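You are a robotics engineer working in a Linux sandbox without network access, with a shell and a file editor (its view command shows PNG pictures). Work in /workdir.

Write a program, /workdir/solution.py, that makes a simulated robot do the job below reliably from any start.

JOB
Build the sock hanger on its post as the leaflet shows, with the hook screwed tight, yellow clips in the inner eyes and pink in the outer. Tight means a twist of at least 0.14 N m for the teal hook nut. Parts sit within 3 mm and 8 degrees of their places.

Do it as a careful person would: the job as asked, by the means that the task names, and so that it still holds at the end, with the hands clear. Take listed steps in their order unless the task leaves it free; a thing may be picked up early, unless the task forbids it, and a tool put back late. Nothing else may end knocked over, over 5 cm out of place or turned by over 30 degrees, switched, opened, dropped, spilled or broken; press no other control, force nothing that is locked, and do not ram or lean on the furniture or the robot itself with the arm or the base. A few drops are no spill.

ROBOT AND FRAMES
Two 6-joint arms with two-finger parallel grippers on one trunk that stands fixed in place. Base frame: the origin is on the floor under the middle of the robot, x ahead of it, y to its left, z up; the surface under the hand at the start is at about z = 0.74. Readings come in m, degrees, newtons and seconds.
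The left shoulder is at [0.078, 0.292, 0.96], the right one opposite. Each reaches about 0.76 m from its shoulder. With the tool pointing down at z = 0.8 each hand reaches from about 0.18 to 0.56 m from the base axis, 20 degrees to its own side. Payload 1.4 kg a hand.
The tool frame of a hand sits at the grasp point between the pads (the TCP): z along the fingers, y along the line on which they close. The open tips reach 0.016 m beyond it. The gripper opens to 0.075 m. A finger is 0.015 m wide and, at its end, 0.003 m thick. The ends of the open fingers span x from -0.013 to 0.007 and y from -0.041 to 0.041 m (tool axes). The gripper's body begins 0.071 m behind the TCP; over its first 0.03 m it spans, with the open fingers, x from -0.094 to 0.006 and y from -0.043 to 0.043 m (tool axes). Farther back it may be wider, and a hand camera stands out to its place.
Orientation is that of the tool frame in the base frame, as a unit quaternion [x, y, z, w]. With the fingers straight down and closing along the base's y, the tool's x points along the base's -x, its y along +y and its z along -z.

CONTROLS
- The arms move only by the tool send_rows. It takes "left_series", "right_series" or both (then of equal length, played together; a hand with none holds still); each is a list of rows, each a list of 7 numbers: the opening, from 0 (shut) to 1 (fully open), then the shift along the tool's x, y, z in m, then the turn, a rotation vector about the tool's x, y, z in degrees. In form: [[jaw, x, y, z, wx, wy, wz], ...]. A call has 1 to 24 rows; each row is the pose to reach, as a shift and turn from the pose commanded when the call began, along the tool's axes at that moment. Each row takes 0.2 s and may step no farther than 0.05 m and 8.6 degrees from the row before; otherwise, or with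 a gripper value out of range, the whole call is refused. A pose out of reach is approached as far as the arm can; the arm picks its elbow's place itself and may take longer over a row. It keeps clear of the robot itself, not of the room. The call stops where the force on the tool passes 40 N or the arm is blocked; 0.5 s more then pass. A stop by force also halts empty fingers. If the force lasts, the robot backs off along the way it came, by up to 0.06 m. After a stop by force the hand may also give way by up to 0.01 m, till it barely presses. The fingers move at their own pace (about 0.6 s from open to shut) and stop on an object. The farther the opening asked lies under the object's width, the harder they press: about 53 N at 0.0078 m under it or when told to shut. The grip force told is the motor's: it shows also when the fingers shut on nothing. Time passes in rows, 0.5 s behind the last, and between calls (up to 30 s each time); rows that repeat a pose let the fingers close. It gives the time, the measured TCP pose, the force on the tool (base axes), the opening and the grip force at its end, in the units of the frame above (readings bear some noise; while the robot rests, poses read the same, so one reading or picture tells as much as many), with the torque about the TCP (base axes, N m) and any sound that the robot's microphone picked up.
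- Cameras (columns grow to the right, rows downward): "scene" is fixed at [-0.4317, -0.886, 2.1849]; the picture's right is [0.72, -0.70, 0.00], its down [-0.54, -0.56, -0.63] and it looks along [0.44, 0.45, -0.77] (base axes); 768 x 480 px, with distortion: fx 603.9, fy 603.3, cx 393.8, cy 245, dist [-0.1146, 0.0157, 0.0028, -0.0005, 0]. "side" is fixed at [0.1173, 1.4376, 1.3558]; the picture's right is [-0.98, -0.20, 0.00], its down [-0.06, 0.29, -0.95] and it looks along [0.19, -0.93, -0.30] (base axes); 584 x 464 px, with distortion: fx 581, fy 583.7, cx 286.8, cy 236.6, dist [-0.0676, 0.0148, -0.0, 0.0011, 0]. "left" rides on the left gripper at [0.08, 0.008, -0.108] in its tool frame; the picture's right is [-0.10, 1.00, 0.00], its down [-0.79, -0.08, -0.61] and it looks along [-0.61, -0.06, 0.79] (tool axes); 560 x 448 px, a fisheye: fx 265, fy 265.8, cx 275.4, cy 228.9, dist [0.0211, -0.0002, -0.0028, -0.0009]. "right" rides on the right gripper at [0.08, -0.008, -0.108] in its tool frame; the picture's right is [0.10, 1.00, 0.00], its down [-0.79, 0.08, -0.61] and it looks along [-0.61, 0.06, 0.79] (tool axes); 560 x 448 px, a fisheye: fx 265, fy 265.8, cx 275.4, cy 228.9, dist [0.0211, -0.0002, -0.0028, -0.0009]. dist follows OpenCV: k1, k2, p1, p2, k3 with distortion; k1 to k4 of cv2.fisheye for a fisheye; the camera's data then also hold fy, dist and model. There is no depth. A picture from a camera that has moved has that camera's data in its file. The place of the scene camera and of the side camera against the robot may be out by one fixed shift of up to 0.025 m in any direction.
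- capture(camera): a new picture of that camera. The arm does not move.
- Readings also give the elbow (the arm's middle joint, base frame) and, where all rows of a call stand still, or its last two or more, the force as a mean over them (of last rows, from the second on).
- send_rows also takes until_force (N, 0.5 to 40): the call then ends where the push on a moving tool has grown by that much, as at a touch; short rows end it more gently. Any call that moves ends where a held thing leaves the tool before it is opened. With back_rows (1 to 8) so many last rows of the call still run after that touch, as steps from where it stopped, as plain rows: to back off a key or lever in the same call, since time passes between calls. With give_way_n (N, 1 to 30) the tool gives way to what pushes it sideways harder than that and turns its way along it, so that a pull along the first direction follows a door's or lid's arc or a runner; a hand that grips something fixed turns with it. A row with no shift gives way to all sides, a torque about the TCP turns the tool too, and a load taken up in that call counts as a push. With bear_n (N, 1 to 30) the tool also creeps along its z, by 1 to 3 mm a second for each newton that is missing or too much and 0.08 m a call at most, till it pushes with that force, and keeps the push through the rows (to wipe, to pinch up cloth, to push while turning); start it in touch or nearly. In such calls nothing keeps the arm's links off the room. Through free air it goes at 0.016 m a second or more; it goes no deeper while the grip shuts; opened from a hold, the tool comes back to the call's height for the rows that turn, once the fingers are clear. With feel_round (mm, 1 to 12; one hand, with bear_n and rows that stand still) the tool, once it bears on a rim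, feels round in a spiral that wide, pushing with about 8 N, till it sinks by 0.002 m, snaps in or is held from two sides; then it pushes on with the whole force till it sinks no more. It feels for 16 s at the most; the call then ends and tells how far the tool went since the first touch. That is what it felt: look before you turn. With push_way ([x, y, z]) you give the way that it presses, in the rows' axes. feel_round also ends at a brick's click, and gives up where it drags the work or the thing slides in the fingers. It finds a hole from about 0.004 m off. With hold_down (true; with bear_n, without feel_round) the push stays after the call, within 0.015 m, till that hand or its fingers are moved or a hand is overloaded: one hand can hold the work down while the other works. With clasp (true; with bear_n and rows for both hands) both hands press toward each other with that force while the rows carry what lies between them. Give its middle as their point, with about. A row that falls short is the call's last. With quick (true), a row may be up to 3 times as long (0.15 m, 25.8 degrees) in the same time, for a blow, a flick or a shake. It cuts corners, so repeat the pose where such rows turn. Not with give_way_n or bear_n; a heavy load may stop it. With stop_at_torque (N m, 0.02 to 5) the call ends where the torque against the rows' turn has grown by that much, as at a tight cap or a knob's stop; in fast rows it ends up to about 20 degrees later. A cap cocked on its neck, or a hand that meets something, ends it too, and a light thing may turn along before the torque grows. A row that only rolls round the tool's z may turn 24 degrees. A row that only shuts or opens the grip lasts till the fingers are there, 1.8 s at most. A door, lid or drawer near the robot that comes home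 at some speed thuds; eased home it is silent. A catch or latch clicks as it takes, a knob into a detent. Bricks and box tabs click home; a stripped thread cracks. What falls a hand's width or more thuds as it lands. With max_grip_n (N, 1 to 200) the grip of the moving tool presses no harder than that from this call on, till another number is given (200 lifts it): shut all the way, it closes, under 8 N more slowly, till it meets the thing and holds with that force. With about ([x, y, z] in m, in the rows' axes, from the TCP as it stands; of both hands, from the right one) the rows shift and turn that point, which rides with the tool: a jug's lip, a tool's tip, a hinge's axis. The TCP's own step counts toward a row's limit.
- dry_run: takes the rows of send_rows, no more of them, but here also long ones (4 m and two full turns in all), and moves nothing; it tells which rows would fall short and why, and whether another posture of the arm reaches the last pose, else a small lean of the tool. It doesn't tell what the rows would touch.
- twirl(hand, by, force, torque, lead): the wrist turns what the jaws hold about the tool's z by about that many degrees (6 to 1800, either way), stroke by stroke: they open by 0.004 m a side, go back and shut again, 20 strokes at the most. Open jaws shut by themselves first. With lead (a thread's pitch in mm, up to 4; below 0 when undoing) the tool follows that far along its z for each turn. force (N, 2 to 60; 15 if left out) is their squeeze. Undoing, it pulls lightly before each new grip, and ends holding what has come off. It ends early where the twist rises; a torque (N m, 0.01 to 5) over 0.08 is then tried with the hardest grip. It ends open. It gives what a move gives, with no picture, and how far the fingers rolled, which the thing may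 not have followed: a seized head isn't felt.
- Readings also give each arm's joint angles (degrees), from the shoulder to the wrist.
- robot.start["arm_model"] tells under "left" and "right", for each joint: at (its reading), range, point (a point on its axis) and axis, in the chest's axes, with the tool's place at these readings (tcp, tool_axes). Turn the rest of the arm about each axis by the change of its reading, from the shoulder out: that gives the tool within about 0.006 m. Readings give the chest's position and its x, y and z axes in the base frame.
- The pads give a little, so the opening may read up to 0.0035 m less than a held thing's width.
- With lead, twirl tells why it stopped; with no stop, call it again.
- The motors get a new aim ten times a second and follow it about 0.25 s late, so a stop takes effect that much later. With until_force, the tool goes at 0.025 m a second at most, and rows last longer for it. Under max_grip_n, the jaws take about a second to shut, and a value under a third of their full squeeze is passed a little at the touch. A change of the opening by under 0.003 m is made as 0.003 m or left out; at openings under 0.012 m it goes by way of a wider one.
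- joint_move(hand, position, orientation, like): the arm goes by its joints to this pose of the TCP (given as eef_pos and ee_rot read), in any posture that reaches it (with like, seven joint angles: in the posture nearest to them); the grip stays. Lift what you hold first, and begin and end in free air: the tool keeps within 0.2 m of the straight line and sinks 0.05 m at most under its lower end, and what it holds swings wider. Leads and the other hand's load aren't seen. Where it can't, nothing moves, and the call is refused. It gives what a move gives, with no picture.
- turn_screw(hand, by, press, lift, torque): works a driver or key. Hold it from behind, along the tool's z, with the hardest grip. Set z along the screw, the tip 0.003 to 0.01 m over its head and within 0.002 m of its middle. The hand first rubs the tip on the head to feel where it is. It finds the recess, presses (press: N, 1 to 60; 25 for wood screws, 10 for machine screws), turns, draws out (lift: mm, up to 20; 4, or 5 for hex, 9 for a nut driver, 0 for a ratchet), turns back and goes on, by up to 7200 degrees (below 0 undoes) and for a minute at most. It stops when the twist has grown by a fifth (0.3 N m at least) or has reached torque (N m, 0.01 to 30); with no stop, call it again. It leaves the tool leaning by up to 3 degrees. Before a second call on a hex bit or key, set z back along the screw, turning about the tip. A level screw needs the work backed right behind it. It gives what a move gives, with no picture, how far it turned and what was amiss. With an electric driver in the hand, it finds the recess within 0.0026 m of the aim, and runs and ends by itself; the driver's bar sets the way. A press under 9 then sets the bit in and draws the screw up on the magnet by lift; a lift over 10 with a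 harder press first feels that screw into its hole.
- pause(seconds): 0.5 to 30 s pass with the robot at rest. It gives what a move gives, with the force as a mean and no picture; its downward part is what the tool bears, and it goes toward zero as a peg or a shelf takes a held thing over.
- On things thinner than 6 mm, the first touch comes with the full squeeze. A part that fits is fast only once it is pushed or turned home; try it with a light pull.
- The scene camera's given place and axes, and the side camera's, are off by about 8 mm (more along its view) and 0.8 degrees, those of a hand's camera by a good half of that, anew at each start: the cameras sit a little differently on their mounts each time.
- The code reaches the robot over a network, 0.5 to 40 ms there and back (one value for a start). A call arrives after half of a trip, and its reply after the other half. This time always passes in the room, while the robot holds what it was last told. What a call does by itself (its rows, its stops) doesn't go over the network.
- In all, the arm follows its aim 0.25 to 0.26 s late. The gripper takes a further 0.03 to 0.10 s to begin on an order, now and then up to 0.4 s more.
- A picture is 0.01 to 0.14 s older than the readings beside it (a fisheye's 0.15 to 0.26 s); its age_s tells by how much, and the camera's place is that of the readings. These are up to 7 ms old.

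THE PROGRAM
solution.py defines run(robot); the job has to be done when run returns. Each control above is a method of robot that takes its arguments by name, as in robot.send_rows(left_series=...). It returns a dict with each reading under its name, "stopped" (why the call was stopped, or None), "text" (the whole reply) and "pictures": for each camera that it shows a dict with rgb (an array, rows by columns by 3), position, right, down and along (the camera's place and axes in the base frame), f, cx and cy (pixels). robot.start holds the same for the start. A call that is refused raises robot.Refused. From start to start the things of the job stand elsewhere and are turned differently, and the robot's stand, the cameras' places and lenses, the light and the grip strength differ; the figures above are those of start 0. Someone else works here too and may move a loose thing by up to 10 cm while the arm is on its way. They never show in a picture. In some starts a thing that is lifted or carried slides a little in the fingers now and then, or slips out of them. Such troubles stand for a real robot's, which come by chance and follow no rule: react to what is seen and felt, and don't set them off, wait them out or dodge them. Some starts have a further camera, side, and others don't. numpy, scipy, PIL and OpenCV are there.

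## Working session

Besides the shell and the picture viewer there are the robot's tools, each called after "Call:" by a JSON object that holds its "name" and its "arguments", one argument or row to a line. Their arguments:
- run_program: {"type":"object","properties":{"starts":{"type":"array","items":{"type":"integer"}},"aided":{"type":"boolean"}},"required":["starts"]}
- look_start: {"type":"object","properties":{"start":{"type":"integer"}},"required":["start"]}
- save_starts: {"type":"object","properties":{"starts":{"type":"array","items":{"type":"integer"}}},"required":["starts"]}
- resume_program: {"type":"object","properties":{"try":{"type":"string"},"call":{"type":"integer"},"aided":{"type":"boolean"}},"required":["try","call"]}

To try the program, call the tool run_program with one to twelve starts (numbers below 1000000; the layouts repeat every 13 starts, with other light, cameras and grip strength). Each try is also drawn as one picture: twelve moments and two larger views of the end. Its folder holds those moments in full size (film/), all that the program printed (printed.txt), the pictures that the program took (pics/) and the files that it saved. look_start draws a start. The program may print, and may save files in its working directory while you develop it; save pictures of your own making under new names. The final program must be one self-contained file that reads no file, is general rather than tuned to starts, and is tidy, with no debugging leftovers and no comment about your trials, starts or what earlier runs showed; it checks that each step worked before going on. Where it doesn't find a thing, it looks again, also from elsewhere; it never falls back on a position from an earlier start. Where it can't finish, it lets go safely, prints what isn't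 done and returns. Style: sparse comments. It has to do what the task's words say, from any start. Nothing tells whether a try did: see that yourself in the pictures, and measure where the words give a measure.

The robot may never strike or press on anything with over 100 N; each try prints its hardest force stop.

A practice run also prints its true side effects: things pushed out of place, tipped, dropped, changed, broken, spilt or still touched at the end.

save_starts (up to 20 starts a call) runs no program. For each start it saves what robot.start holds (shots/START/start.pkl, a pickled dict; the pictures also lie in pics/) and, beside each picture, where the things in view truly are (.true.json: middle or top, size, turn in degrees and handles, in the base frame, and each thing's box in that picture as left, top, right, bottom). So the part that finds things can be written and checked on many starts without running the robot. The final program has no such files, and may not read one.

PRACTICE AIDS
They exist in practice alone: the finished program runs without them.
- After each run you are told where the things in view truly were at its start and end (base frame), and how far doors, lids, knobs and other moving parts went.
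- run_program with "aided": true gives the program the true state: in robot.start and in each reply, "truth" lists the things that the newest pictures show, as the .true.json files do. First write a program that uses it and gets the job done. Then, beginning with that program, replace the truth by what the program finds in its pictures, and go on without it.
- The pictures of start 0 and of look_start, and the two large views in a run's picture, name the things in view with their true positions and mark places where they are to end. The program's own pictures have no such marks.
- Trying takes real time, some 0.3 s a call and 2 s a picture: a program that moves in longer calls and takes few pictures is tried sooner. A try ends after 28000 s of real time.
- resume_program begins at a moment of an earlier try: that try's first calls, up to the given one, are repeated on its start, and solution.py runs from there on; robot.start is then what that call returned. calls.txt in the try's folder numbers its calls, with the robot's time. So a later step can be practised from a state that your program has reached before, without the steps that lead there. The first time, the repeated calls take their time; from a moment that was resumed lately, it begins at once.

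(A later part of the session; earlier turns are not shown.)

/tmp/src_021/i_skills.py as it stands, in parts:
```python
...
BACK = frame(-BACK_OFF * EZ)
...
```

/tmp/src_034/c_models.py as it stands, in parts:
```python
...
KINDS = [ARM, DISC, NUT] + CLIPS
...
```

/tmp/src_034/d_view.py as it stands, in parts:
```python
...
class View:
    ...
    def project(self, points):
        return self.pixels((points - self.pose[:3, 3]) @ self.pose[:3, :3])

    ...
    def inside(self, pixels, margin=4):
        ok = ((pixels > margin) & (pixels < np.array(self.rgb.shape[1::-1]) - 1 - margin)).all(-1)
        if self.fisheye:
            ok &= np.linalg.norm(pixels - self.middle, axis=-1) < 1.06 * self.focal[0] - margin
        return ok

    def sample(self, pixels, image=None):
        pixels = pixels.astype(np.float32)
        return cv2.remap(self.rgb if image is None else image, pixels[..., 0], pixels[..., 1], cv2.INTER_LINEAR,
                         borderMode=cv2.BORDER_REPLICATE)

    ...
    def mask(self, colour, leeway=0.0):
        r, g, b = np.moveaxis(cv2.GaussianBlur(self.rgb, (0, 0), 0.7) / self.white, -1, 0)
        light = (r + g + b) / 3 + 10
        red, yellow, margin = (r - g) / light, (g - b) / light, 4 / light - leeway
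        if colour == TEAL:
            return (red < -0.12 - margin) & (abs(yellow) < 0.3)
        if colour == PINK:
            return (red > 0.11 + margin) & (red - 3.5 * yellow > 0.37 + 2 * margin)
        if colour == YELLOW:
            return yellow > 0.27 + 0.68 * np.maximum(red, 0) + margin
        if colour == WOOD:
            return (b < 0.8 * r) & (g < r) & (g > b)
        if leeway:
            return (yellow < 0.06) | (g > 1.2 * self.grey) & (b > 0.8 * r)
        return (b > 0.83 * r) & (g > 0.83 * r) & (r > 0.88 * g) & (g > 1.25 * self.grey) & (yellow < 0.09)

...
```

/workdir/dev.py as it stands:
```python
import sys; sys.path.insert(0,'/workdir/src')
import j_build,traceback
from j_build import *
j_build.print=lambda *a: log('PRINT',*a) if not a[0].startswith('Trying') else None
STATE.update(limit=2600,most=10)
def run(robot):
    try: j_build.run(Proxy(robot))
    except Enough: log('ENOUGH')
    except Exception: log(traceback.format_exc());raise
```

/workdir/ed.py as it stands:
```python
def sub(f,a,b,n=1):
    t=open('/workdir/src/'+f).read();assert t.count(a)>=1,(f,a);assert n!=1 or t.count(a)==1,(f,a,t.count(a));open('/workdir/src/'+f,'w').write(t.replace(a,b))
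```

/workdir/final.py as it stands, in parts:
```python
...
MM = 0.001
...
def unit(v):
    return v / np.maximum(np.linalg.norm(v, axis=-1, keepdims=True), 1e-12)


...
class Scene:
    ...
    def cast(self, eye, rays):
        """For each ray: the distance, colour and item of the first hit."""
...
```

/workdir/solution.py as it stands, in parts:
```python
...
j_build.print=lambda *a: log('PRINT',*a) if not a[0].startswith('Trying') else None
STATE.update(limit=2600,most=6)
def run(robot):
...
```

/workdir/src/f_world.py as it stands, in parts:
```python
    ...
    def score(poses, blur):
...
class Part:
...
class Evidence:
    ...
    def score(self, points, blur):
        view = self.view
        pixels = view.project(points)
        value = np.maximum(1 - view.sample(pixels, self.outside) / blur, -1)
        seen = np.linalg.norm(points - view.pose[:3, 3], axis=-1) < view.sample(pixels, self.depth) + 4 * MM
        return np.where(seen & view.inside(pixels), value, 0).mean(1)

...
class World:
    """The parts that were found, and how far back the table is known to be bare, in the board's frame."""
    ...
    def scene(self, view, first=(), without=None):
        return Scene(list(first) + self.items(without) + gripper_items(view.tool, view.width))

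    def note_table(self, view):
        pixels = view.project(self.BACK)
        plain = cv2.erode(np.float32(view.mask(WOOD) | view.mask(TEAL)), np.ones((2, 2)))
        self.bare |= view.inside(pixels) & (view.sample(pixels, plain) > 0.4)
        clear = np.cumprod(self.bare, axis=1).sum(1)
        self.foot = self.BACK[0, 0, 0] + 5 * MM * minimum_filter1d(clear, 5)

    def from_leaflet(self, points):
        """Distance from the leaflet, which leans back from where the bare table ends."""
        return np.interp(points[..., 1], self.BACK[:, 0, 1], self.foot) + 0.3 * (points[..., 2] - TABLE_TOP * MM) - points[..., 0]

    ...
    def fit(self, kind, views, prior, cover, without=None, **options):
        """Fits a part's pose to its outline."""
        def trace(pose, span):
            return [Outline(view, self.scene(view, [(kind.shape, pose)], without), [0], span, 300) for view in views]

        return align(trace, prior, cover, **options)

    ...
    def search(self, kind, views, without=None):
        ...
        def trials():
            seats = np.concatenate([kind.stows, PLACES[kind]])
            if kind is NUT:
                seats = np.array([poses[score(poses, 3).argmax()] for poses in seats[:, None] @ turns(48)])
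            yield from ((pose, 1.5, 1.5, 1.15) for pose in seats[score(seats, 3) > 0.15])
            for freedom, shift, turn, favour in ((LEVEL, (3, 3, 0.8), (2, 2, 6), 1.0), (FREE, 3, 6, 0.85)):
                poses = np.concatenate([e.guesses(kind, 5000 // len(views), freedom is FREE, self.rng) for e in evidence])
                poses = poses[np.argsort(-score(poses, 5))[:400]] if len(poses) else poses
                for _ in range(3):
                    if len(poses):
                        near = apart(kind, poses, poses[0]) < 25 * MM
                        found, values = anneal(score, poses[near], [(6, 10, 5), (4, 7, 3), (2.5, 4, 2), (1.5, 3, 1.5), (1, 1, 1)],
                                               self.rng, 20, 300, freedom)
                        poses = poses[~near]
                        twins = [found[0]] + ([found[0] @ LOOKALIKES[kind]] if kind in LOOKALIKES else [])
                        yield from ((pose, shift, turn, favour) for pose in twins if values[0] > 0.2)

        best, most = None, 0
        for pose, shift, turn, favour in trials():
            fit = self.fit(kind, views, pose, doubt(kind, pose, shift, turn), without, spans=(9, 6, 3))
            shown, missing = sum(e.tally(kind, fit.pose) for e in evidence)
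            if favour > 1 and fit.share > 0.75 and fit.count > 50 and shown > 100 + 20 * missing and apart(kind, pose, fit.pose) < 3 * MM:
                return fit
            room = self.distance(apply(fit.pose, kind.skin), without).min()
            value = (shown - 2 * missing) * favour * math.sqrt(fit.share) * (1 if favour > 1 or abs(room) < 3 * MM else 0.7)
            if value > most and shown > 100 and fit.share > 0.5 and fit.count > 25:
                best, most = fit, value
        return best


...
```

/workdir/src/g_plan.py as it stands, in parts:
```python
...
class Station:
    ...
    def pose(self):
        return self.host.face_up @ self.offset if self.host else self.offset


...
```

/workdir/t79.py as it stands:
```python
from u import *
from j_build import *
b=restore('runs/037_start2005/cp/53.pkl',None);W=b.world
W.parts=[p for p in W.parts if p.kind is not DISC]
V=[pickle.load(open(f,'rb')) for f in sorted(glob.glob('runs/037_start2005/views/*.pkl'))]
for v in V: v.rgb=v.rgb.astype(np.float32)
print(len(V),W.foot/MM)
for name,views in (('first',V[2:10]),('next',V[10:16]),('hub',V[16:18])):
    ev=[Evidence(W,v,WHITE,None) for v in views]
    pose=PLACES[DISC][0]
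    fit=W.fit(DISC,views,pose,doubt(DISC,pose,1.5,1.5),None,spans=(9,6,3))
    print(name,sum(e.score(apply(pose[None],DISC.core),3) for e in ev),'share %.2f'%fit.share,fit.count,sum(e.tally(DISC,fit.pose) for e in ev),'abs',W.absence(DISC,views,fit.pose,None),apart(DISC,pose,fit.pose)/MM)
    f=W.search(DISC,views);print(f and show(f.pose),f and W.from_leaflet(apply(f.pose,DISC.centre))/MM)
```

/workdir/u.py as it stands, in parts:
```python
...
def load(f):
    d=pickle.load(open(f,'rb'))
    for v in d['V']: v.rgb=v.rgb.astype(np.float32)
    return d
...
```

```bash
cd /workdir; python3 - <<'E'
from ed import sub
sub('d_view.py','return (b < 0.8 * r) & (g < r) & (g > b)','return (b < 0.85 * r) & (g < r) & (g > b) & (g > 0.6 * self.grey)')
sub('f_world.py','''        pixels = view.project(self.BACK)
        plain = cv2.erode(np.float32(view.mask(WOOD) | view.mask(TEAL)), np.ones((2, 2)))
        self.bare |= view.inside(pixels) & (view.sample(pixels, plain) > 0.4)
''','''        pixels, sights = view.project(self.BACK), self.BACK.reshape(-1, 3) - view.pose[:3, 3]
        seen = self.scene(view).cast(view.pose[:3, 3], unit(sights))[0] > np.linalg.norm(sights, axis=1) - 5 * MM
        plain = cv2.erode(np.float32(view.mask(WOOD) | view.mask(TEAL)), np.ones((2, 2)))
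        self.bare |= view.inside(pixels) & (view.sample(pixels, plain) > 0.4) & seen.reshape(self.bare.shape)
''')
E
cat > t81.py <<'E'
from u import *
from j_build import *
for R in ['037_start2005','030_start169','030_start179','030_start180','030_start181','028_start159','028_start164','028_start163']:
    F=sorted(glob.glob('runs/%s/views/*.pkl'%R))
    W=World();res=[];t=time.time()
    for i,f in enumerate(F[:150]):
        v=pickle.load(open(f,'rb'));v.rgb=v.rgb.astype(np.float32)
        W.parts=[Part(next(k for k in KINDS if k.name==n),p,None) for n,p in v.parts]
        W.note_table(v)
        if i in (9,30,len(F[:150])-1): res.append(' '.join('%d'%x for x in (W.foot/MM)[5:47:4]))
    print(R[9:],' | '.join(res),'%.3f'%((time.time()-t)/i))
E
python3 t81.py
```

```text
2005 300 300 250 250 250 255 255 260 300 300 300 | 300 300 250 255 255 260 260 265 300 300 300 | 300 300 250 255 255 260 260 265 300 300 300 0.010
169 300 300 230 230 240 250 260 275 280 290 205 | 300 300 230 230 240 250 260 275 285 290 205 | 300 300 230 230 245 255 265 275 290 290 205 0.011
179 175 175 175 210 200 195 190 185 185 300 300 | 175 175 175 210 205 200 195 185 185 300 300 | 175 175 175 215 205 200 195 185 185 300 300 0.011
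180 300 300 200 195 185 185 230 190 190 300 300 | 300 300 215 205 190 185 230 190 190 300 300 | 300 300 215 210 205 230 300 190 190 300 300 0.011
181 175 175 300 290 265 240 220 200 205 300 300 | 175 175 300 295 275 245 220 205 205 300 300 | 175 175 300 295 275 245 220 205 205 300 300 0.011
159 300 300 245 245 205 200 255 260 300 300 300 | 300 300 245 245 245 245 255 260 300 300 300 | 300 300 245 245 250 260 260 260 300 300 300 0.011
164 300 300 265 250 270 250 220 225 300 300 300 | 300 300 300 300 270 250 220 225 300 300 300 | 300 300 300 300 270 250 225 225 300 300 300 0.009
163 300 300 300 300 200 200 215 230 235 300 300 | 300 300 300 300 205 210 215 230 235 300 300 | 300 300 300 300 205 210 215 230 240 300 300 0.009
```

```bash
cd /workdir; python3 - <<'E'
from ed import sub
sub('f_world.py','seats[score(seats, 3) > 0.15])','seats[score(seats, 3) > (0 if kind is DISC else 0.15)])')
E
python3 t79.py | tail -6; sed -i 's/limit=2600/limit=1900/' solution.py
```

```text
first [0.15] share 0.92 198 [114   9] abs 0.0 0.2202636363765385
[  0.1  -0.  826.8] z[0. 0. 1.] x[ 1.    0.04 -0.  ] 327.04330132696526
next [0.37] share 0.82 119 [99  4] abs 0.0 0.07242852457136902
None None
hub [0.09] share 0.81 106 [273  17] abs 0.0 0.7175107894893168
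[  0.2  -0.6 826.6] z[-0.   -0.01  1.  ] x[1.   0.03 0.  ] 326.89702561467556
```

Call:
{"name": "resume_program", "arguments": {
  "try": "034_start2005",
  "call": 593,
  "aided": true
}}

```text
start 2005: the program ran to its end; ended at 1900 s after 558 calls; force stops 0; side effects: hanger pink clip is still touched; picture: runs/038_start2005/film.png
truly, at the start (base frame, m): teal hanger arm middle [0.45, 0.21, 0.764], turned 0.0 degrees; yellow sock clip middle [0.451, -0.363, 0.757], turned 149.0 degrees; pink sock clip middle [0.43, -0.419, 0.794], turned -90.0 degrees; teal hanger arm middle [0.45, 0.153, 0.764], turned 0.0 degrees; yellow sock clip middle [0.43, -0.473, 0.794], turned -90.0 degrees; pink sock clip middle [0.456, -0.523, 0.757], turned 167.0 degrees; teal hanger arm middle [0.45, 0.096, 0.764], turned 0.0 degrees; yellow sock clip middle [0.54, -0.419, 0.794], turned -90.0 degrees; pink sock clip middle [0.565, -0.342, 0.757], turned -15.0 degrees; teal hanger arm middle [0.45, 0.039, 0.764], turned 0.0 degrees; yellow sock clip middle [0.54, -0.527, 0.794], turned -90.0 degrees; pink sock clip middle [0.54, -0.473, 0.794], turned -90.0 degrees; white clamp disc middle [0.59, 0.075, 0.761], turned -90.0 degrees; teal hook nut middle [0.628, 0.169, 0.759], turned -55.0 degrees; brown work board middle [0.505, -0.16, 0.778], turned -90.0 degrees; hanger hub middle [0.525, -0.16, 0.82], turned -90.0 degrees
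truly, at the end (base frame, m): teal hanger arm middle [0.464, -0.105, 0.822], turned 137.0 degrees; yellow sock clip middle [0.47, -0.213, 0.804], turned -115.0 degrees; pink sock clip middle [0.424, -0.067, 0.804], turned 91.0 degrees; teal hanger arm middle [0.467, -0.217, 0.822], turned -133.0 degrees; yellow sock clip middle [0.468, -0.108, 0.804], turned 131.0 degrees; pink sock clip middle [0.429, -0.257, 0.804], turned 33.0 degrees; teal hanger arm middle [0.577, -0.102, 0.822], turned 47.0 degrees; yellow sock clip middle [0.574, -0.106, 0.804], turned 55.0 degrees; pink sock clip middle [0.619, -0.253, 0.804], turned -13.0 degrees; teal hanger arm middle [0.579, -0.215, 0.822], turned -44.0 degrees; yellow sock clip middle [0.575, -0.212, 0.804], turned -100.0 degrees; pink sock clip middle [0.615, -0.062, 0.804], turned -139.0 degrees; white clamp disc middle [0.521, -0.159, 0.831], turned -119.0 degrees; teal hook nut middle [0.522, -0.16, 0.875], turned -106.0 degrees; hanger hub middle [0.522, -0.16, 0.82], turned -89.0 degrees; brown work board middle [0.502, -0.159, 0.778], turned -91.0 degrees
```

```bash
cd /workdir; grep -E "MISHAP|SLID|STOPPED|STUCK|PRESSING|PRINT|FINAL|STRAIGHT|screw|twist|centred|STEP|square|ENOUGH" runs/038_start2005/log.txt | cut -c1-150
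```

```text
 193 c46 t1070 STUCK 1 ['[ 265.3 -212.1  740.1] z[-0. -0.  1.] x[0.54 0.84 0.01]']
 600 c132 t1274 screw right 13.392497753751096 10.0
 652 c141 t1290   twist -67 [-3.  0.  4.] 0.00 0.6
 658 c142 t1291   twist -77 [ 0. -2.  6.] 0.01 0.3
 698 c150 t1306   twist 44 [ 6. -1.  5.] 0.01 0.6
 712 c151 t1308   twist -16 [ 1. -1.  3.] -0.01 1.0
 723 c152 t1311   twist -76 [5. 5. 8.] 0.04 0.9
 759 c160 t1326   twist 45 [1. 2. 5.] 0.01 0.6
 773 c161 t1329   twist -15 [ 2. -7.  7.] 0.03 1.0
 788 c162 t1332   twist -75 [ 2. -6.  5.] 0.00 0.5
 833 c170 t1346   twist 45 [3. 6. 7.] 0.02 0.7
 849 c171 t1349   twist -15 [ 4. -5.  6.] 0.01 0.5
 864 c172 t1352   twist -75 [ 1.  6. -1.] -0.06 0.5
 904 c180 t1367   twist 44 [-3.  7.  6.] 0.01 0.5
 920 c181 t1369   twist -16 [ 1. -3.  7.] 0.02 0.6
 936 c182 t1372   twist -76 [ 3. -1.  2.] -0.02 0.8
 982 c190 t1387   twist 45 [-1.  3.  6.] 0.01 0.9
 999 c191 t1390   twist -15 [ 5. -1.  5.] 0.00 0.7
1017 c192 t1392   twist -75 [ 2. -3.  7.] 0.02 0.4
1062 c200 t1407   twist 45 [0. 4. 7.] 0.02 0.7
1081 c201 t1410   twist -15 [ 5. -8.  7.] 0.02 0.7
1097 c202 t1413   twist -75 [3. 0. 9.] 0.04 0.9
1145 c210 t1427   twist 46 [2. 0. 7.] 0.02 0.6
1163 c211 t1430   twist -14 [ 3. -8.  6.] 0.01 0.4
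1181 c212 t1433   twist -74 [ 7. -7.  6.] 0.01 0.5
1187 c213 t1434   twist -77 [ 5. -9.  8.] 0.03 0.6
1229 c221 t1449   twist 44 [-5.  8.  7.] 0.02 0.6
1246 c222 t1451   twist -16 [-9. 12.  2.] -0.03 0.8
1280 c223 t1456   twist -76 [ 4.  8. 21.] 0.16 1.6
1318 c231 t1469   twist 98 [-2. 16. 21.] 0.16 1.8
1325 c232 t1470   twist 90 [ 7. 11. 27.] 0.22 2.0
1331 c233 t1471   twist 82 [ 4.  0. 25.] 0.20 2.6
1338 c234 t1472   twist 74 [ 3. -5. 40.] 0.35 2.8
1345 c235 t1474   twist 66 [-4. -1. 36.] 0.31 3.3
1379 c242 t1481 centred nut -107 hub 0 arms 0.5 -0.5 0.0 0.0
1415 c253 t1501 STEP yellow clip [ -94.2 -205.4  817.4] z[-0.  0.  1.] x[-0.1  1.  -0. ] right at [ -94. -207.  838.] tilt 0 head -69 c6.6 [-52.3 -54.
1512 c280 t1536 STEP yellow clip [ -95.7 -312.7  817.2] z[0.   0.01 1.  ] x[-0.06  1.   -0.01] right at [ -96. -314.  838.] tilt 1 head -86 c6.7 [-53.
1622 c309 t1579 STEP yellow clip [  14.2 -367.2  817. ] z[0.01 0.   1.  ] x[-0.04  1.   -0.  ] right at [  13. -367.  838.] tilt 20 head -13 c7.4 [ 52
1713 c336 t1613 STEP yellow clip [  14.1 -258.7  817. ] z[0.   0.01 1.  ] x[-0.07  1.   -0.01] right at [  14. -255.  837.] tilt 30 head -86 c7.8 [ 52
1795 c359 t1643 SLID [-1.5  0.   0.8 -0.5 -1.8  0.3] [np.float64(8.6), np.float64(6.3)]
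1865 c378 t1666 STEP pink clip [ -95.7 -258.6  817.1] z[-0.  0.  1.] x[-0.06  1.   -0.  ] right at [ -94. -260.  838.] tilt 0 head -41 c6.7 [-96.6  94
1985 c405 t1705 square 3.1 [-0.   0.   2.4] [ 1.2  0.4 -0.2] nut -106 hub 1 arms 1.5 0.5 1.0 1.5
2026 c409 t1710 square -3.1 [ 0.1 -0.4  1.5] [ 0.2 -1.3  1.2] nut -110 hub -3 arms -2.5 -3.5 -2.5 -3.0
2044 c411 t1713 square 0.5 [-1.2 -1.1  2. ] [ 3.4  2.7 -0.6] nut -107 hub 0 arms 0.5 -0.5 -0.5 0.5
2058 c413 t1716 square 0.0 [-0.1 -0.6  1.5] [-3.1 -2.4  0.3] nut -107 hub 0 arms 0.5 -1.0 -0.5 0.0
2067 c416 t1718 STEP pink clip [ -94.3 -367.9  817. ] z[0.   0.01 1.  ] x[-0.26  0.97 -0.01] right at [ -94. -370.  838.] tilt 1 head -90 c6.7 [-93.8 
2195 c448 t1759 square 3.1 [ 1.  -1.   0.5] [-3.6  0.9  1.2] nut -105 hub 2 arms 2.5 1.0 2.5 2.0
2223 c451 t1763 square -3.1 [0.6 0.3 2.5] [ 3.4 -0.9  0.2] nut -110 hub -3 arms -3.5 -3.1 -1.5 -2.5
2242 c453 t1766 square 0.5 [-0.6 -0.3  0.6] [-3.2 -0.6  1.4] nut -108 hub -1 arms -0.5 -1.5 -0.5 -0.5
2249 c454 t1767 square 0.0 [-0.6  0.4  1.9] [ 2.6 -0.7 -0.1] nut -108 hub -1 arms -0.5 -1.5 -0.5 -0.5
2256 c457 t1770 STEP pink clip [  15.8 -204.7  817. ] z[0. 0. 1.] x[ 0.38  0.93 -0.  ] right at [  14. -207.  837.] tilt 30 head 53 c7.8 [ 95.3 -94.7 
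2398 c486 t1805 square 3.1 [-0.5 -0.4  2.2] [ 0.9 -0.4 -0.1] nut -105 hub 2 arms 1.5 2.0 2.5 2.0
2427 c489 t1809 square -3.1 [ 1.  -0.5  1.9] [ 4.   0.8 -0.4] nut -109 hub -2 arms -2.0 -2.5 -2.0 -2.0
2468 c493 t1815 square 0.5 [ 1.3  1.7 -0.9] [-5.4 -0.9 -0.2] nut -106 hub 1 arms 1.0 -0.0 0.5 1.5
2498 c496 t1819 square 0.0 [ 0.3 -0.2  0.5] [ 4.8  0.7 -0.4] nut -107 hub 0 arms 0.5 -0.5 0.0 0.5
2506 c499 t1821 STEP pink clip [  14.2 -313.   817. ] z[0.   0.01 1.  ] x[-0.06  1.   -0.01] right at [  11. -317.  836.] tilt 40 head 48 c8.1 [ 93.6 
2634 c527 t1857 square 3.1 [0.3 0.4 0.9] [3.9 1.1 0.2] nut -107 hub 0 arms 0.0 0.5 1.5 0.5
2681 c532 t1864 square -3.1 [-0.5 -0.1 -0.1] [-2.1  0.6  2.5] nut -110 hub -3 arms -3.5 -4.1 -2.5 -2.5
2711 c535 t1868 square 0.5 [ 0.4 -0.3  1.2] [ 2.3  0.4 -0.1] nut -108 hub -1 arms -1.0 -1.5 -1.0 -1.0
2716 c536 t1869 square 0.0 [ 0.3 -0.1  0.9] [2.4 0.7 0.6] nut -108 hub -1 arms -1.0 -1.5 -1.0 -1.0
2750 c547 t1886 STRAIGHTEN [ 93.7 -97.  827.5] z[-0.02 -0.02  1.  ] x[ 0.7  -0.71  0.  ] nut -108 hub -1 arms -1.0 -1.5 -1.0 -1.0
2784 c558 t1900 ENOUGH
```

```bash
cd /workdir; python3 - <<'E'
from ed import sub
sub('f_world.py','if value > most and shown > 100 and fit.share > 0.5 and fit.count > 25:','if value > most and shown > 100 and fit.share > 0.5 and fit.count > 25 and self.from_leaflet(fit.pose[:3, 3]) > 15 * MM:')
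E
grep -n "from_leaflet" src/*.py | cut -c1-150; cp dev.py solution.py; python3 build.py; cp -r src /tmp/src_039; OMP_NUM_THREADS=1 timeout 570 python3 mock.py 3 /workdir/final.py 2>&1 | grep -v "MOCK hit" | tail -8
```

```text
src/f_world.py:103:        foreign[rows, columns] |= world.from_leaflet(view.on_level(np.column_stack([columns, rows]), TABLE_TOP * MM)) < -8 * MM
src/f_world.py:172:    def from_leaflet(self, points):
src/f_world.py:179:        result = np.minimum(np.minimum(self.from_leaflet(flat), flat[:, 1] - AIRER), far)
src/f_world.py:251:            if value > most and shown > 100 and fit.share > 0.5 and fit.count > 25 and self.from_leaflet(fit.pose[:3, 3]) > 15 * MM
Trying again: the pink clip was not caught.
The sock hanger is built.
mock: sim 1051 s, 787 calls, real 404 s
```

```bash
cd /workdir; sed -i 's/self.from_leaflet(fit.pose\[:3, 3\]) > 15 \* MM:/self.from_leaflet(fit.pose[:3, 3]) > 0:/' src/f_world.py; grep -c "3\]) > 0:" src/f_world.py; python3 build.py; rm -rf /tmp/src_039; cp -r src /tmp/src_039; cat solution.py | head -5
```

```text
1
import sys; sys.path.insert(0,'/workdir/src')
import j_build,traceback
from j_build import *
j_build.print=lambda *a: log('PRINT',*a) if not a[0].startswith('Trying') else None
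STATE.update(limit=2600,most=10)
```

Call:
{"name": "run_program", "arguments": {
  "starts": [2006,2007,2008,2010,2011,2014],
  "aided": true
}}

```text
start 2006: the program ran to its end; ended at 1883 s after 1160 calls; force stops 0; side effects: none; picture: runs/039_start2006/film.png
truly, at the start (base frame, m): teal hanger arm middle [0.35, 0.21, 0.764], turned 0.0 degrees; yellow sock clip middle [0.33, -0.365, 0.794], turned -90.0 degrees; pink sock clip middle [0.359, -0.417, 0.757], turned 88.0 degrees; teal hanger arm middle [0.35, 0.153, 0.764], turned 0.0 degrees; yellow sock clip middle [0.33, -0.473, 0.794], turned -90.0 degrees; pink sock clip middle [0.33, -0.527, 0.794], turned -90.0 degrees; teal hanger arm middle [0.35, 0.096, 0.764], turned 0.0 degrees; yellow sock clip middle [0.456, -0.423, 0.792], turned -101.0 degrees; pink sock clip middle [0.47, -0.357, 0.757], turned -59.0 degrees; teal hanger arm middle [0.35, 0.039, 0.764], turned 0.0 degrees; yellow sock clip middle [0.44, -0.527, 0.794], turned -90.0 degrees; pink sock clip middle [0.476, -0.473, 0.757], turned 162.0 degrees; white clamp disc middle [0.49, 0.075, 0.761], turned -90.0 degrees; teal hook nut middle [0.567, 0.117, 0.755], turned 102.0 degrees; hanger hub middle [0.425, -0.16, 0.82], turned -90.0 degrees; brown work board middle [0.405, -0.16, 0.778], turned -90.0 degrees
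truly, at the end (base frame, m): teal hanger arm middle [0.369, -0.217, 0.822], turned -134.0 degrees; yellow sock clip middle [0.371, -0.108, 0.804], turned -28.0 degrees; pink sock clip middle [0.521, -0.255, 0.804], turned -136.0 degrees; teal hanger arm middle [0.481, -0.103, 0.822], turned 46.0 degrees; yellow sock clip middle [0.478, -0.213, 0.804], turned -82.0 degrees; pink sock clip middle [0.519, -0.063, 0.804], turned -13.0 degrees; teal hanger arm middle [0.482, -0.217, 0.822], turned -45.0 degrees; yellow sock clip middle [0.372, -0.213, 0.804], turned -109.0 degrees; pink sock clip middle [0.327, -0.067, 0.804], turned 57.0 degrees; teal hanger arm middle [0.367, -0.105, 0.822], turned 136.0 degrees; yellow sock clip middle [0.477, -0.106, 0.804], turned -31.0 degrees; pink sock clip middle [0.33, -0.256, 0.804], turned -19.0 degrees; white clamp disc middle [0.425, -0.16, 0.831], turned -100.0 degrees; teal hook nut middle [0.425, -0.16, 0.875], turned -32.0 degrees; yellow duster middle [0.42, -0.907, 0.979], its own corners [[0.413, -0.807, 0.892], [0.406, -1.001, 0.898], [0.437, -0.996, 0.898], [0.421, -0.807, 0.905]], 8% lying open
truly, parts that move: teal gift box lid flap turns from 90 (shut) to 0 (open) degrees: 0 at the start, 0 to 0 on the way, 0 at the end

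start 2007: the program ran to its end; ended at 1353 s after 901 calls; force stops 0; side effects: none; picture: runs/039_start2007/film.png
truly, at the start (base frame, m): teal hanger arm middle [0.4, 0.06, 0.764], turned 0.0 degrees; yellow sock clip middle [0.354, -0.516, 0.757], turned -120.0 degrees; pink sock clip middle [0.38, -0.569, 0.794], turned -90.0 degrees; teal hanger arm middle [0.4, 0.003, 0.764], turned 0.0 degrees; yellow sock clip middle [0.38, -0.623, 0.794], turned -90.0 degrees; pink sock clip middle [0.38, -0.677, 0.794], turned -90.0 degrees; teal hanger arm middle [0.4, -0.054, 0.764], turned 0.0 degrees; yellow sock clip middle [0.49, -0.569, 0.794], turned -90.0 degrees; pink sock clip middle [0.49, -0.515, 0.794], turned -90.0 degrees; teal hanger arm middle [0.4, -0.111, 0.764], turned 0.0 degrees; yellow sock clip middle [0.49, -0.677, 0.794], turned -90.0 degrees; pink sock clip middle [0.516, -0.617, 0.757], turned -94.0 degrees; white clamp disc middle [0.54, -0.075, 0.761], turned -90.0 degrees; teal hook nut middle [0.586, 0.082, 0.754], turned -89.0 degrees; hanger hub middle [0.475, -0.31, 0.82], turned -90.0 degrees; brown work board middle [0.455, -0.31, 0.778], turned -90.0 degrees
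truly, at the end (base frame, m): teal hanger arm middle [0.522, -0.253, 0.822], turned 45.0 degrees; yellow sock clip middle [0.413, -0.254, 0.804], turned 136.0 degrees; pink sock clip middle [0.372, -0.21, 0.804], turned 14.0 degrees; teal hanger arm middle [0.52, -0.366, 0.822], turned -46.0 degrees; yellow sock clip middle [0.41, -0.359, 0.804], turned -155.0 degrees; pink sock clip middle [0.561, -0.214, 0.804], turned -177.0 degrees; teal hanger arm middle [0.406, -0.363, 0.822], turned -136.0 degrees; yellow sock clip middle [0.517, -0.362, 0.804], turned 71.0 degrees; pink sock clip middle [0.367, -0.401, 0.804], turned 11.0 degrees; teal hanger arm middle [0.41, -0.25, 0.822], turned 134.0 degrees; yellow sock clip middle [0.518, -0.256, 0.804], turned 53.0 degrees; pink sock clip middle [0.558, -0.405, 0.804], turned 107.0 degrees; white clamp disc middle [0.464, -0.309, 0.831], turned -91.0 degrees; teal hook nut middle [0.465, -0.308, 0.875], turned -142.0 degrees; hanger hub middle [0.465, -0.308, 0.82], turned -91.0 degrees; brown work board middle [0.445, -0.308, 0.778], turned -92.0 degrees

start 2008: the program ran to its end; ended at 1410 s after 982 calls; force stops 0; side effects: none; picture: runs/039_start2008/film.png
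truly, at the start (base frame, m): teal hanger arm middle [0.35, 0.11, 0.764], turned 0.0 degrees; yellow sock clip middle [0.33, -0.465, 0.794], turned -90.0 degrees; pink sock clip middle [0.33, -0.519, 0.794], turned -90.0 degrees; teal hanger arm middle [0.35, 0.053, 0.764], turned 0.0 degrees; yellow sock clip middle [0.357, -0.579, 0.757], turned 118.0 degrees; pink sock clip middle [0.309, -0.615, 0.757], turned -106.0 degrees; teal hanger arm middle [0.35, -0.004, 0.764], turned 0.0 degrees; yellow sock clip middle [0.44, -0.519, 0.794], turned -90.0 degrees; pink sock clip middle [0.44, -0.465, 0.794], turned -90.0 degrees; teal hanger arm middle [0.35, -0.061, 0.764], turned 0.0 degrees; yellow sock clip middle [0.44, -0.627, 0.794], turned -90.0 degrees; pink sock clip middle [0.44, -0.573, 0.794], turned -90.0 degrees; white clamp disc middle [0.49, -0.025, 0.761], turned -90.0 degrees; teal hook nut middle [0.461, 0.146, 0.754], turned 42.0 degrees; hanger hub middle [0.425, -0.26, 0.82], turned -90.0 degrees; brown work board middle [0.405, -0.26, 0.778], turned -90.0 degrees
truly, at the end (base frame, m): teal hanger arm middle [0.483, -0.205, 0.822], turned 44.0 degrees; yellow sock clip middle [0.371, -0.312, 0.804], turned 126.0 degrees; pink sock clip middle [0.333, -0.162, 0.804], turned 6.0 degrees; teal hanger arm middle [0.368, -0.315, 0.822], turned -136.0 degrees; yellow sock clip middle [0.374, -0.206, 0.804], turned -151.0 degrees; pink sock clip middle [0.52, -0.356, 0.804], turned 10.0 degrees; teal hanger arm middle [0.481, -0.317, 0.822], turned -45.0 degrees; yellow sock clip middle [0.477, -0.313, 0.804], turned -70.0 degrees; pink sock clip middle [0.329, -0.353, 0.804], turned 103.0 degrees; teal hanger arm middle [0.371, -0.202,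 0.822], turned 133.0 degrees; yellow sock clip middle [0.479, -0.208, 0.804], turned -86.0 degrees; pink sock clip middle [0.522, -0.167, 0.804], turned -39.0 degrees; white clamp disc middle [0.426, -0.26, 0.831], turned -83.0 degrees; teal hook nut middle [0.425, -0.26, 0.875], turned 180.0 degrees; hanger hub middle [0.425, -0.26, 0.82], turned -91.0 degrees; brown work board middle [0.405, -0.26, 0.778], turned -90.0 degrees
truly, parts that move: teal gift box lid flap turns from 90 (shut) to 0 (open) degrees: 0 at the start, 0 to 0 on the way, 0 at the end

start 2010: the program ran to its end; ended at 1381 s after 923 calls; force stops 0; side effects: none; picture: runs/039_start2010/film.png
truly, at the start (base frame, m): teal hanger arm middle [0.45, 0.11, 0.764], turned 0.0 degrees; yellow sock clip middle [0.43, -0.465, 0.794], turned -90.0 degrees; pink sock clip middle [0.455, -0.513, 0.757], turned 151.0 degrees; teal hanger arm middle [0.45, 0.053, 0.764], turned 0.0 degrees; yellow sock clip middle [0.43, -0.573, 0.794], turned -90.0 degrees; pink sock clip middle [0.43, -0.627, 0.794], turned -90.0 degrees; teal hanger arm middle [0.45, -0.004, 0.764], turned 0.0 degrees; yellow sock clip middle [0.576, -0.541, 0.757], turned 55.0 degrees; pink sock clip middle [0.54, -0.465, 0.794], turned -90.0 degrees; teal hanger arm middle [0.45, -0.061, 0.764], turned 0.0 degrees; yellow sock clip middle [0.54, -0.627, 0.794], turned -90.0 degrees; pink sock clip middle [0.54, -0.573, 0.794], turned -90.0 degrees; white clamp disc middle [0.59, -0.025, 0.761], turned -90.0 degrees; teal hook nut middle [0.491, 0.168, 0.751], turned -87.0 degrees; hanger hub middle [0.525, -0.26, 0.82], turned -90.0 degrees; brown work board middle [0.505, -0.26, 0.778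], turned -90.0 degrees
truly, at the end (base frame, m): teal hanger arm middle [0.469, -0.317, 0.822], turned -134.0 degrees; yellow sock clip middle [0.472, -0.208, 0.804], turned 102.0 degrees; pink sock clip middle [0.43, -0.166, 0.804], turned 22.0 degrees; teal hanger arm middle [0.469, -0.204, 0.822], turned 135.0 degrees; yellow sock clip middle [0.472, -0.314, 0.804], turned 106.0 degrees; pink sock clip middle [0.43, -0.357, 0.804], turned 156.0 degrees; teal hanger arm middle [0.581, -0.204, 0.822], turned 46.0 degrees; yellow sock clip middle [0.578, -0.314, 0.804], turned 7.0 degrees; pink sock clip middle [0.621, -0.356, 0.804], turned -29.0 degrees; teal hanger arm middle [0.582, -0.317, 0.822], turned -44.0 degrees; yellow sock clip middle [0.577, -0.208, 0.804], turned -91.0 degrees; pink sock clip middle [0.62, -0.165, 0.804], turned -36.0 degrees; white clamp disc middle [0.525, -0.26, 0.831], turned -119.0 degrees; teal hook nut middle [0.525, -0.261, 0.875], turned -162.0 degrees; hanger hub middle [0.525, -0.261, 0.82], turned -90.0 degrees; brown work board middle [0.505, -0.26, 0.778], turned -90.0 degrees

start 2011: the program ran to its end; ended at 1055 s after 660 calls; force stops 0; side effects: none; picture: runs/039_start2011/film.png
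truly, at the start (base frame, m): teal hanger arm middle [0.4, 0.21, 0.764], turned 0.0 degrees; yellow sock clip middle [0.38, -0.365, 0.794], turned -90.0 degrees; pink sock clip middle [0.355, -0.422, 0.757], turned -127.0 degrees; teal hanger arm middle [0.4, 0.153, 0.764], turned 0.0 degrees; yellow sock clip middle [0.38, -0.473, 0.794], turned -90.0 degrees; pink sock clip middle [0.38, -0.527, 0.794], turned -90.0 degrees; teal hanger arm middle [0.4, 0.096, 0.764], turned 0.0 degrees; yellow sock clip middle [0.454, -0.409, 0.757], turned 50.0 degrees; pink sock clip middle [0.49, -0.365, 0.794], turned -90.0 degrees; teal hanger arm middle [0.4, 0.039, 0.764], turned 0.0 degrees; yellow sock clip middle [0.49, -0.527, 0.794], turned -90.0 degrees; pink sock clip middle [0.49, -0.473, 0.794], turned -90.0 degrees; white clamp disc middle [0.54, 0.075, 0.761], turned -90.0 degrees; teal hook nut middle [0.52, 0.222, 0.759], turned 121.0 degrees; hanger hub middle [0.475, -0.16, 0.82], turned -90.0 degrees; brown work board middle [0.455, -0.16, 0.778], turned -90.0 degrees
truly, at the end (base frame, m): teal hanger arm middle [0.416, -0.218, 0.822], turned -135.0 degrees; yellow sock clip middle [0.377, -0.365, 0.794], turned -90.0 degrees; pink sock clip middle [0.378, -0.42, 0.794], turned 128.0 degrees; teal hanger arm middle [0.432, -0.006, 0.762], turned -54.0 degrees; yellow sock clip middle [0.376, -0.473, 0.794], turned -90.0 degrees; pink sock clip middle [0.376, -0.527, 0.794], turned -90.0 degrees; teal hanger arm middle [0.527, -0.101, 0.822], turned 49.0 degrees; yellow sock clip middle [0.487, -0.42, 0.794], turned 20.0 degrees; pink sock clip middle [0.487, -0.366, 0.794], turned -90.0 degrees; teal hanger arm middle [0.416, -0.105, 0.822],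 turned 135.0 degrees; yellow sock clip middle [0.486, -0.528, 0.794], turned -90.0 degrees; pink sock clip middle [0.486, -0.474, 0.794], turned -90.0 degrees; white clamp disc middle [0.539, 0.074, 0.761], turned -90.0 degrees; teal hook nut middle [0.519, 0.221, 0.759], turned 121.0 degrees; hanger hub middle [0.473, -0.161, 0.82], turned -90.0 degrees; brown work board middle [0.453, -0.161, 0.778], turned -90.0 degrees

start 2014: the program ran to its end; ended at 1121 s after 761 calls; force stops 0; side effects: none; picture: runs/039_start2014/film.png
truly, at the start (base frame, m): teal hanger arm middle [0.45, 0.21, 0.764], turned 0.0 degrees; yellow sock clip middle [0.43, -0.365, 0.794], turned -90.0 degrees; pink sock clip middle [0.43, -0.419, 0.794], turned -90.0 degrees; teal hanger arm middle [0.45, 0.153, 0.764], turned 0.0 degrees; yellow sock clip middle [0.43, -0.473, 0.794], turned -90.0 degrees; pink sock clip middle [0.43, -0.527, 0.794], turned -90.0 degrees; teal hanger arm middle [0.45, 0.096, 0.764], turned 0.0 degrees; yellow sock clip middle [0.54, -0.419, 0.794], turned -90.0 degrees; pink sock clip middle [0.54, -0.365, 0.794], turned -90.0 degrees; teal hanger arm middle [0.45, 0.039, 0.764], turned 0.0 degrees; yellow sock clip middle [0.54, -0.527, 0.794], turned -90.0 degrees; pink sock clip middle [0.54, -0.473, 0.794], turned -90.0 degrees; white clamp disc middle [0.59, 0.075, 0.761], turned -90.0 degrees; teal hook nut middle [0.59, 0.268, 0.756], turned 129.0 degrees; brown work board middle [0.505, -0.16, 0.778], turned -90.0 degrees; hanger hub middle [0.525, -0.16, 0.82], turned -90.0 degrees
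truly, at the end (base frame, m): teal hanger arm middle [0.468, -0.103, 0.822], turned 135.0 degrees; yellow sock clip middle [0.472, -0.106, 0.804], turned 86.0 degrees; pink sock clip middle [0.43, -0.256, 0.804], turned 78.0 degrees; teal hanger arm middle [0.469, -0.217, 0.822], turned -135.0 degrees; yellow sock clip middle [0.472, -0.213, 0.804], turned -55.0 degrees; pink sock clip middle [0.43, -0.064, 0.804], turned -36.0 degrees; teal hanger arm middle [0.581, -0.216, 0.822], turned -45.0 degrees; yellow sock clip middle [0.578, -0.212, 0.804], turned -109.0 degrees; pink sock clip middle [0.62, -0.254, 0.804], turned -96.0 degrees; teal hanger arm middle [0.582, -0.102, 0.822], turned 46.0 degrees; yellow sock clip middle [0.578, -0.106, 0.804], turned -83.0 degrees; pink sock clip middle [0.62, -0.063, 0.804], turned -118.0 degrees; white clamp disc middle [0.526, -0.16, 0.831], turned -108.0 degrees; teal hook nut middle [0.525, -0.16, 0.875], turned 149.0 degrees
truly, parts that move: teal gift box lid flap turns from 90 (shut) to 0 (open) degrees: 0 at the start, 0 to 0 on the way, 0 at the end
```

```bash
cd /workdir; for r in runs/039_*; do echo $r; grep -E "MISHAP|STOPPED|STUCK|PRINT|FINAL|STRAIGHT|ENOUGH|Trace|screw" $r/log.txt | sed 's/np.float64//g' | cut -c1-130; done
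```

```text
runs/039_start2006
 225 c39 t98 MISHAP the yellow clip is not where it was
 628 c134 t265 MISHAP the pink clip is not where it was
 868 c184 t368 MISHAP the pink clip is not where it was
1535 c382 t641 MISHAP the hand was held up
1984 c510 t835 screw right 13.392497753751096 20.0
4261 c915 t1436 STRAIGHTEN [-93.9  97.  826.7] z[0.01 0.02 1.  ] x[-0.7   0.72 -0.01] nut -33 hub 0 arms -1.5 -0.5 -0.5 -1.0
4411 c939 t1465 STRAIGHTEN [-96.7 -93.7 827.9] z[-0.01  0.02  1.  ] x[-0.72 -0.7   0.01] nut -33 hub 0 arms -1.5 -0.5 -0.5 -0.5
4534 c963 t1497 FINAL nut -32 hub 0 arms -0.5 0.0 0.0 0.0 [(-0.2), (2.0), (1.0), (-1.9)]
4534 c963 t1497 STRAIGHTEN [ 97.1 -94.2 827.3] z[-0.01 -0.01  1.  ] x[ 0.72 -0.69  0.  ] nut -32 hub 0 arms -0.5 0.0 0.0 0.0
4697 c993 t1539 FINAL nut -33 hub -1 arms -2.0 -0.5 -1.0 -1.0 [(-2.2), (-1.0), (-0.7), (-3.9)]
4697 c993 t1539 STRAIGHTEN [-94.1  97.1 828.2] z[-0.01 -0.02  1.  ] x[-0.7   0.72  0.  ] nut -33 hub -1 arms -2.0 -0.5 -1.0 -1.0
4828 c1015 t1569 STRAIGHTEN [-97.8 -92.3 827.9] z[-0.04  0.05  1.  ] x[-0.73 -0.69  0.01] nut -33 hub -1 arms -2.0 -1.0 -0.5 -0.5
4982 c1045 t1608 FINAL nut -32 hub 1 arms 0.5 0.0 0.5 1.5 [(3.4), (1.6), (1.4)]
4982 c1045 t1608 STUCK 1 []
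5078 c1066 t1661 STUCK 2 []
5162 c1085 t1708 STUCK 3 []
5243 c1104 t1752 STUCK 4 []
5315 c1122 t1794 STUCK 5 []
5378 c1140 t1834 STUCK 6 []
5450 c1159 t1879 STUCK 7 []
5450 c1159 t1879 PRINT Stopped: a part is lost or out of reach.
5454 c1160 t1883 PRINT Not done: 1 hanger arm(s) not in place; 1 yellow clip(s) not in place; 1 pink clip(s) not in place; an arm 
runs/039_start2007
 436 c97 t172 MISHAP the yellow clip did not go in
 703 c162 t276 MISHAP the hand was held up
 949 c224 t370 MISHAP the pink clip is askew in the fingers
1718 c428 t656 screw right 3.3924977537510963 20.0
2481 c528 t855 STOPPED stopped in row 8 (right hand): the torque grew by the amount asked; the commanded pose is now the measured 
4095 c840 t1267 STRAIGHTEN [-93.8  97.2 827.3] z[0.03 0.03 1.  ] x[-0.7   0.72  0.  ] nut -143 hub -2 arms -2.0 -1.5 -1.5 -2.5
4266 c868 t1302 FINAL nut -143 hub -2 arms -2.0 -1.0 -1.5 -2.5 [(-2.0), (-1.4), (-0.1), (0.2)]
4267 c868 t1302 STRAIGHTEN [-94.1  96.9 827.3] z[0.03 0.02 1.  ] x[-0.7   0.72  0.  ] nut -143 hub -2 arms -2.0 -1.0 -1.5 -2.5
4452 c899 t1347 FINAL nut -142 hub -1 arms -2.0 -1.5 -1.0 -1.5 [(-0.0), (-0.6), (1.7), (1.8)]
4463 c901 t1354 PRINT The sock hanger is built.
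runs/039_start2008
 385 c78 t162 MISHAP the yellow clip is askew in the fingers
1296 c335 t507 screw right 3.3924977537510963 20.0
2010 c435 t702 STOPPED stopped in row 6 (right hand): the torque grew by the amount asked; the commanded pose is now the measured 
3702 c761 t1117 STRAIGHTEN [ 96.8 -93.8 827.1] z[-0.02 -0.02  1.  ] x[ 0.73 -0.69  0.  ] nut 180 hub 0 arms -1.5 0.5 -1.0 0.5
3932 c790 t1156 STRAIGHTEN [-97.8 -93.4 827. ] z[-0.02  0.02  1.  ] x[-0.72 -0.69  0.  ] nut 179 hub -2 arms -2.5 -0.5 -2.0 -1.5
4098 c816 t1189 FINAL nut -178 hub 2 arms 0.5 2.5 1.0 2.0 [(5.1), (6.1), (1.7), (2.8)]
4099 c816 t1189 STRAIGHTEN [-98.9  91.7 826.9] z[-0.04 -0.05  1.  ] x[-0.73  0.68 -0.  ] nut -178 hub 2 arms 0.5 2.5 1.0 2.0
4230 c837 t1215 STRAIGHTEN [ 99.9 -91.2 827.5] z[-0.01  0.    1.  ] x[ 0.74 -0.67  0.01] nut -180 hub 0 arms -1.5 0.5 -0.5 -0.5
4425 c865 t1250 STRAIGHTEN [ 93.1  97.1 827. ] z[-0.01  0.01  1.  ] x[0.69 0.72 0.  ] nut 180 hub 0 arms -1.5 0.0 -1.0 -1.0
4575 c894 t1292 FINAL nut -180 hub 0 arms -1.5 0.5 0.0 -0.5 [(-1.4), (2.3), (-2.3), (1.3)]
4575 c894 t1292 STRAIGHTEN [ 97.  -93.6 827.3] z[-0.03 -0.02  1.  ] x[ 0.72 -0.69  0.01] nut -180 hub 0 arms -1.5 0.5 0.0 -0.5
4743 c922 t1328 STRAIGHTEN [-96.9 -93.7 827.1] z[-0.03  0.03  1.  ] x[-0.72 -0.7   0.  ] nut 179 hub -1 arms -1.5 -1.0 -1.5 -2.0
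4878 c947 t1361 FINAL nut -179 hub 0 arms 0.5 0.5 0.0 0.0 [(-0.3), (3.1), (1.0), (1.1)]
4878 c947 t1361 STRAIGHTEN [ 97.7 -93.3 826.4] z[ 0.01 -0.01  1.  ] x[ 0.73 -0.68 -0.01] nut -179 hub 0 arms 0.5 0.5 0.0 0.0
5053 c980 t1404 FINAL nut 180 hub -1 arms -1.0 -0.5 -1.5 -2.0 [(-3.5), (0.4), (-1.5), (-2.4)]
5064 c982 t1410 PRINT Not done: an arm out of line.
runs/039_start2010
 283 c47 t112 MISHAP the hand was held up
1114 c249 t402 MISHAP the hand was held up
1162 c264 t422 MISHAP the hanger arm did not go in
1699 c408 t632 screw right 3.3924977537510963 20.0
3881 c793 t1200 MISHAP the pink clip did not go in
4264 c870 t1306 STRAIGHTEN [-94.3  97.3 826.2] z[-0.01  0.01  1.  ] x[-0.7   0.72 -0.01] nut -163 hub -1 arms -1.5 -0.5 -0.5 -0.5
4416 c894 t1337 STRAIGHTEN [-97.8 -93.  826.9] z[-0.03  0.03  1.  ] x[-0.72 -0.69 -0.  ] nut -162 hub 0 arms -1.5 0.5 0.5 -0.5
4559 c921 t1375 FINAL nut -162 hub 0 arms -0.0 0.5 0.5 -0.5 [(1.3), (0.9), (-0.3), (1.9)]
4569 c923 t1381 PRINT The sock hanger is built.
runs/039_start2011
 498 c101 t184 MISHAP the hand was held up
 744 c167 t294 MISHAP the hand was held up
 784 c183 t314 MISHAP the hand was held up
1078 c254 t396 MISHAP the yellow clip is not where it was
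1205 c300 t451 MISHAP the hand was held up
1341 c343 t508 MISHAP the hand was held up
1391 c357 t542 MISHAP the hand was held up
1627 c420 t623 MISHAP the hanger arm is not where it was
1754 c456 t706 MISHAP the hanger arm is not where it was
2118 c542 t835 MISHAP the hanger arm is not where it was
2681 c659 t1053 MISHAP the hanger arm is not where it was
2684 c660 t1055 ENOUGH
runs/039_start2014
 886 c240 t357 STOPPED stopped in row 14 (left hand): the held thing left the tool; the commanded pose is now the measured one
 887 c241 t358 MISHAP the hand was stopped: stopped in row 14 (left hand): the held thing left the tool; the commanded pose is now
1042 c281 t428 screw right 13.392497753751096 10.0
3146 c687 t1023 STRAIGHTEN [ 93.2 -96.3 827.6] z[0.   0.02 1.  ] x[ 0.69 -0.72  0.01] nut 147 hub -1 arms -2.0 -1.0 -1.0 -1.0
3308 c713 t1053 STRAIGHTEN [-98.3 -93.4 827.3] z[ 0.02 -0.02  1.  ] x[-0.72 -0.69  0.  ] nut 149 hub 0 arms -1.0 -0.0 0.5 0.0
3444 c732 t1076 STRAIGHTEN [-94.1  97.6 826.8] z[-0.01 -0.    1.  ] x[-0.69  0.72 -0.  ] nut 148 hub 0 arms -0.0 -1.0 0.5 0.0
3601 c759 t1113 FINAL nut 149 hub 0 arms 0.5 -0.0 0.5 0.0 [(2.0), (-0.1), (0.9), (0.7)]
3614 c761 t1121 PRINT The sock hanger is built.
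```

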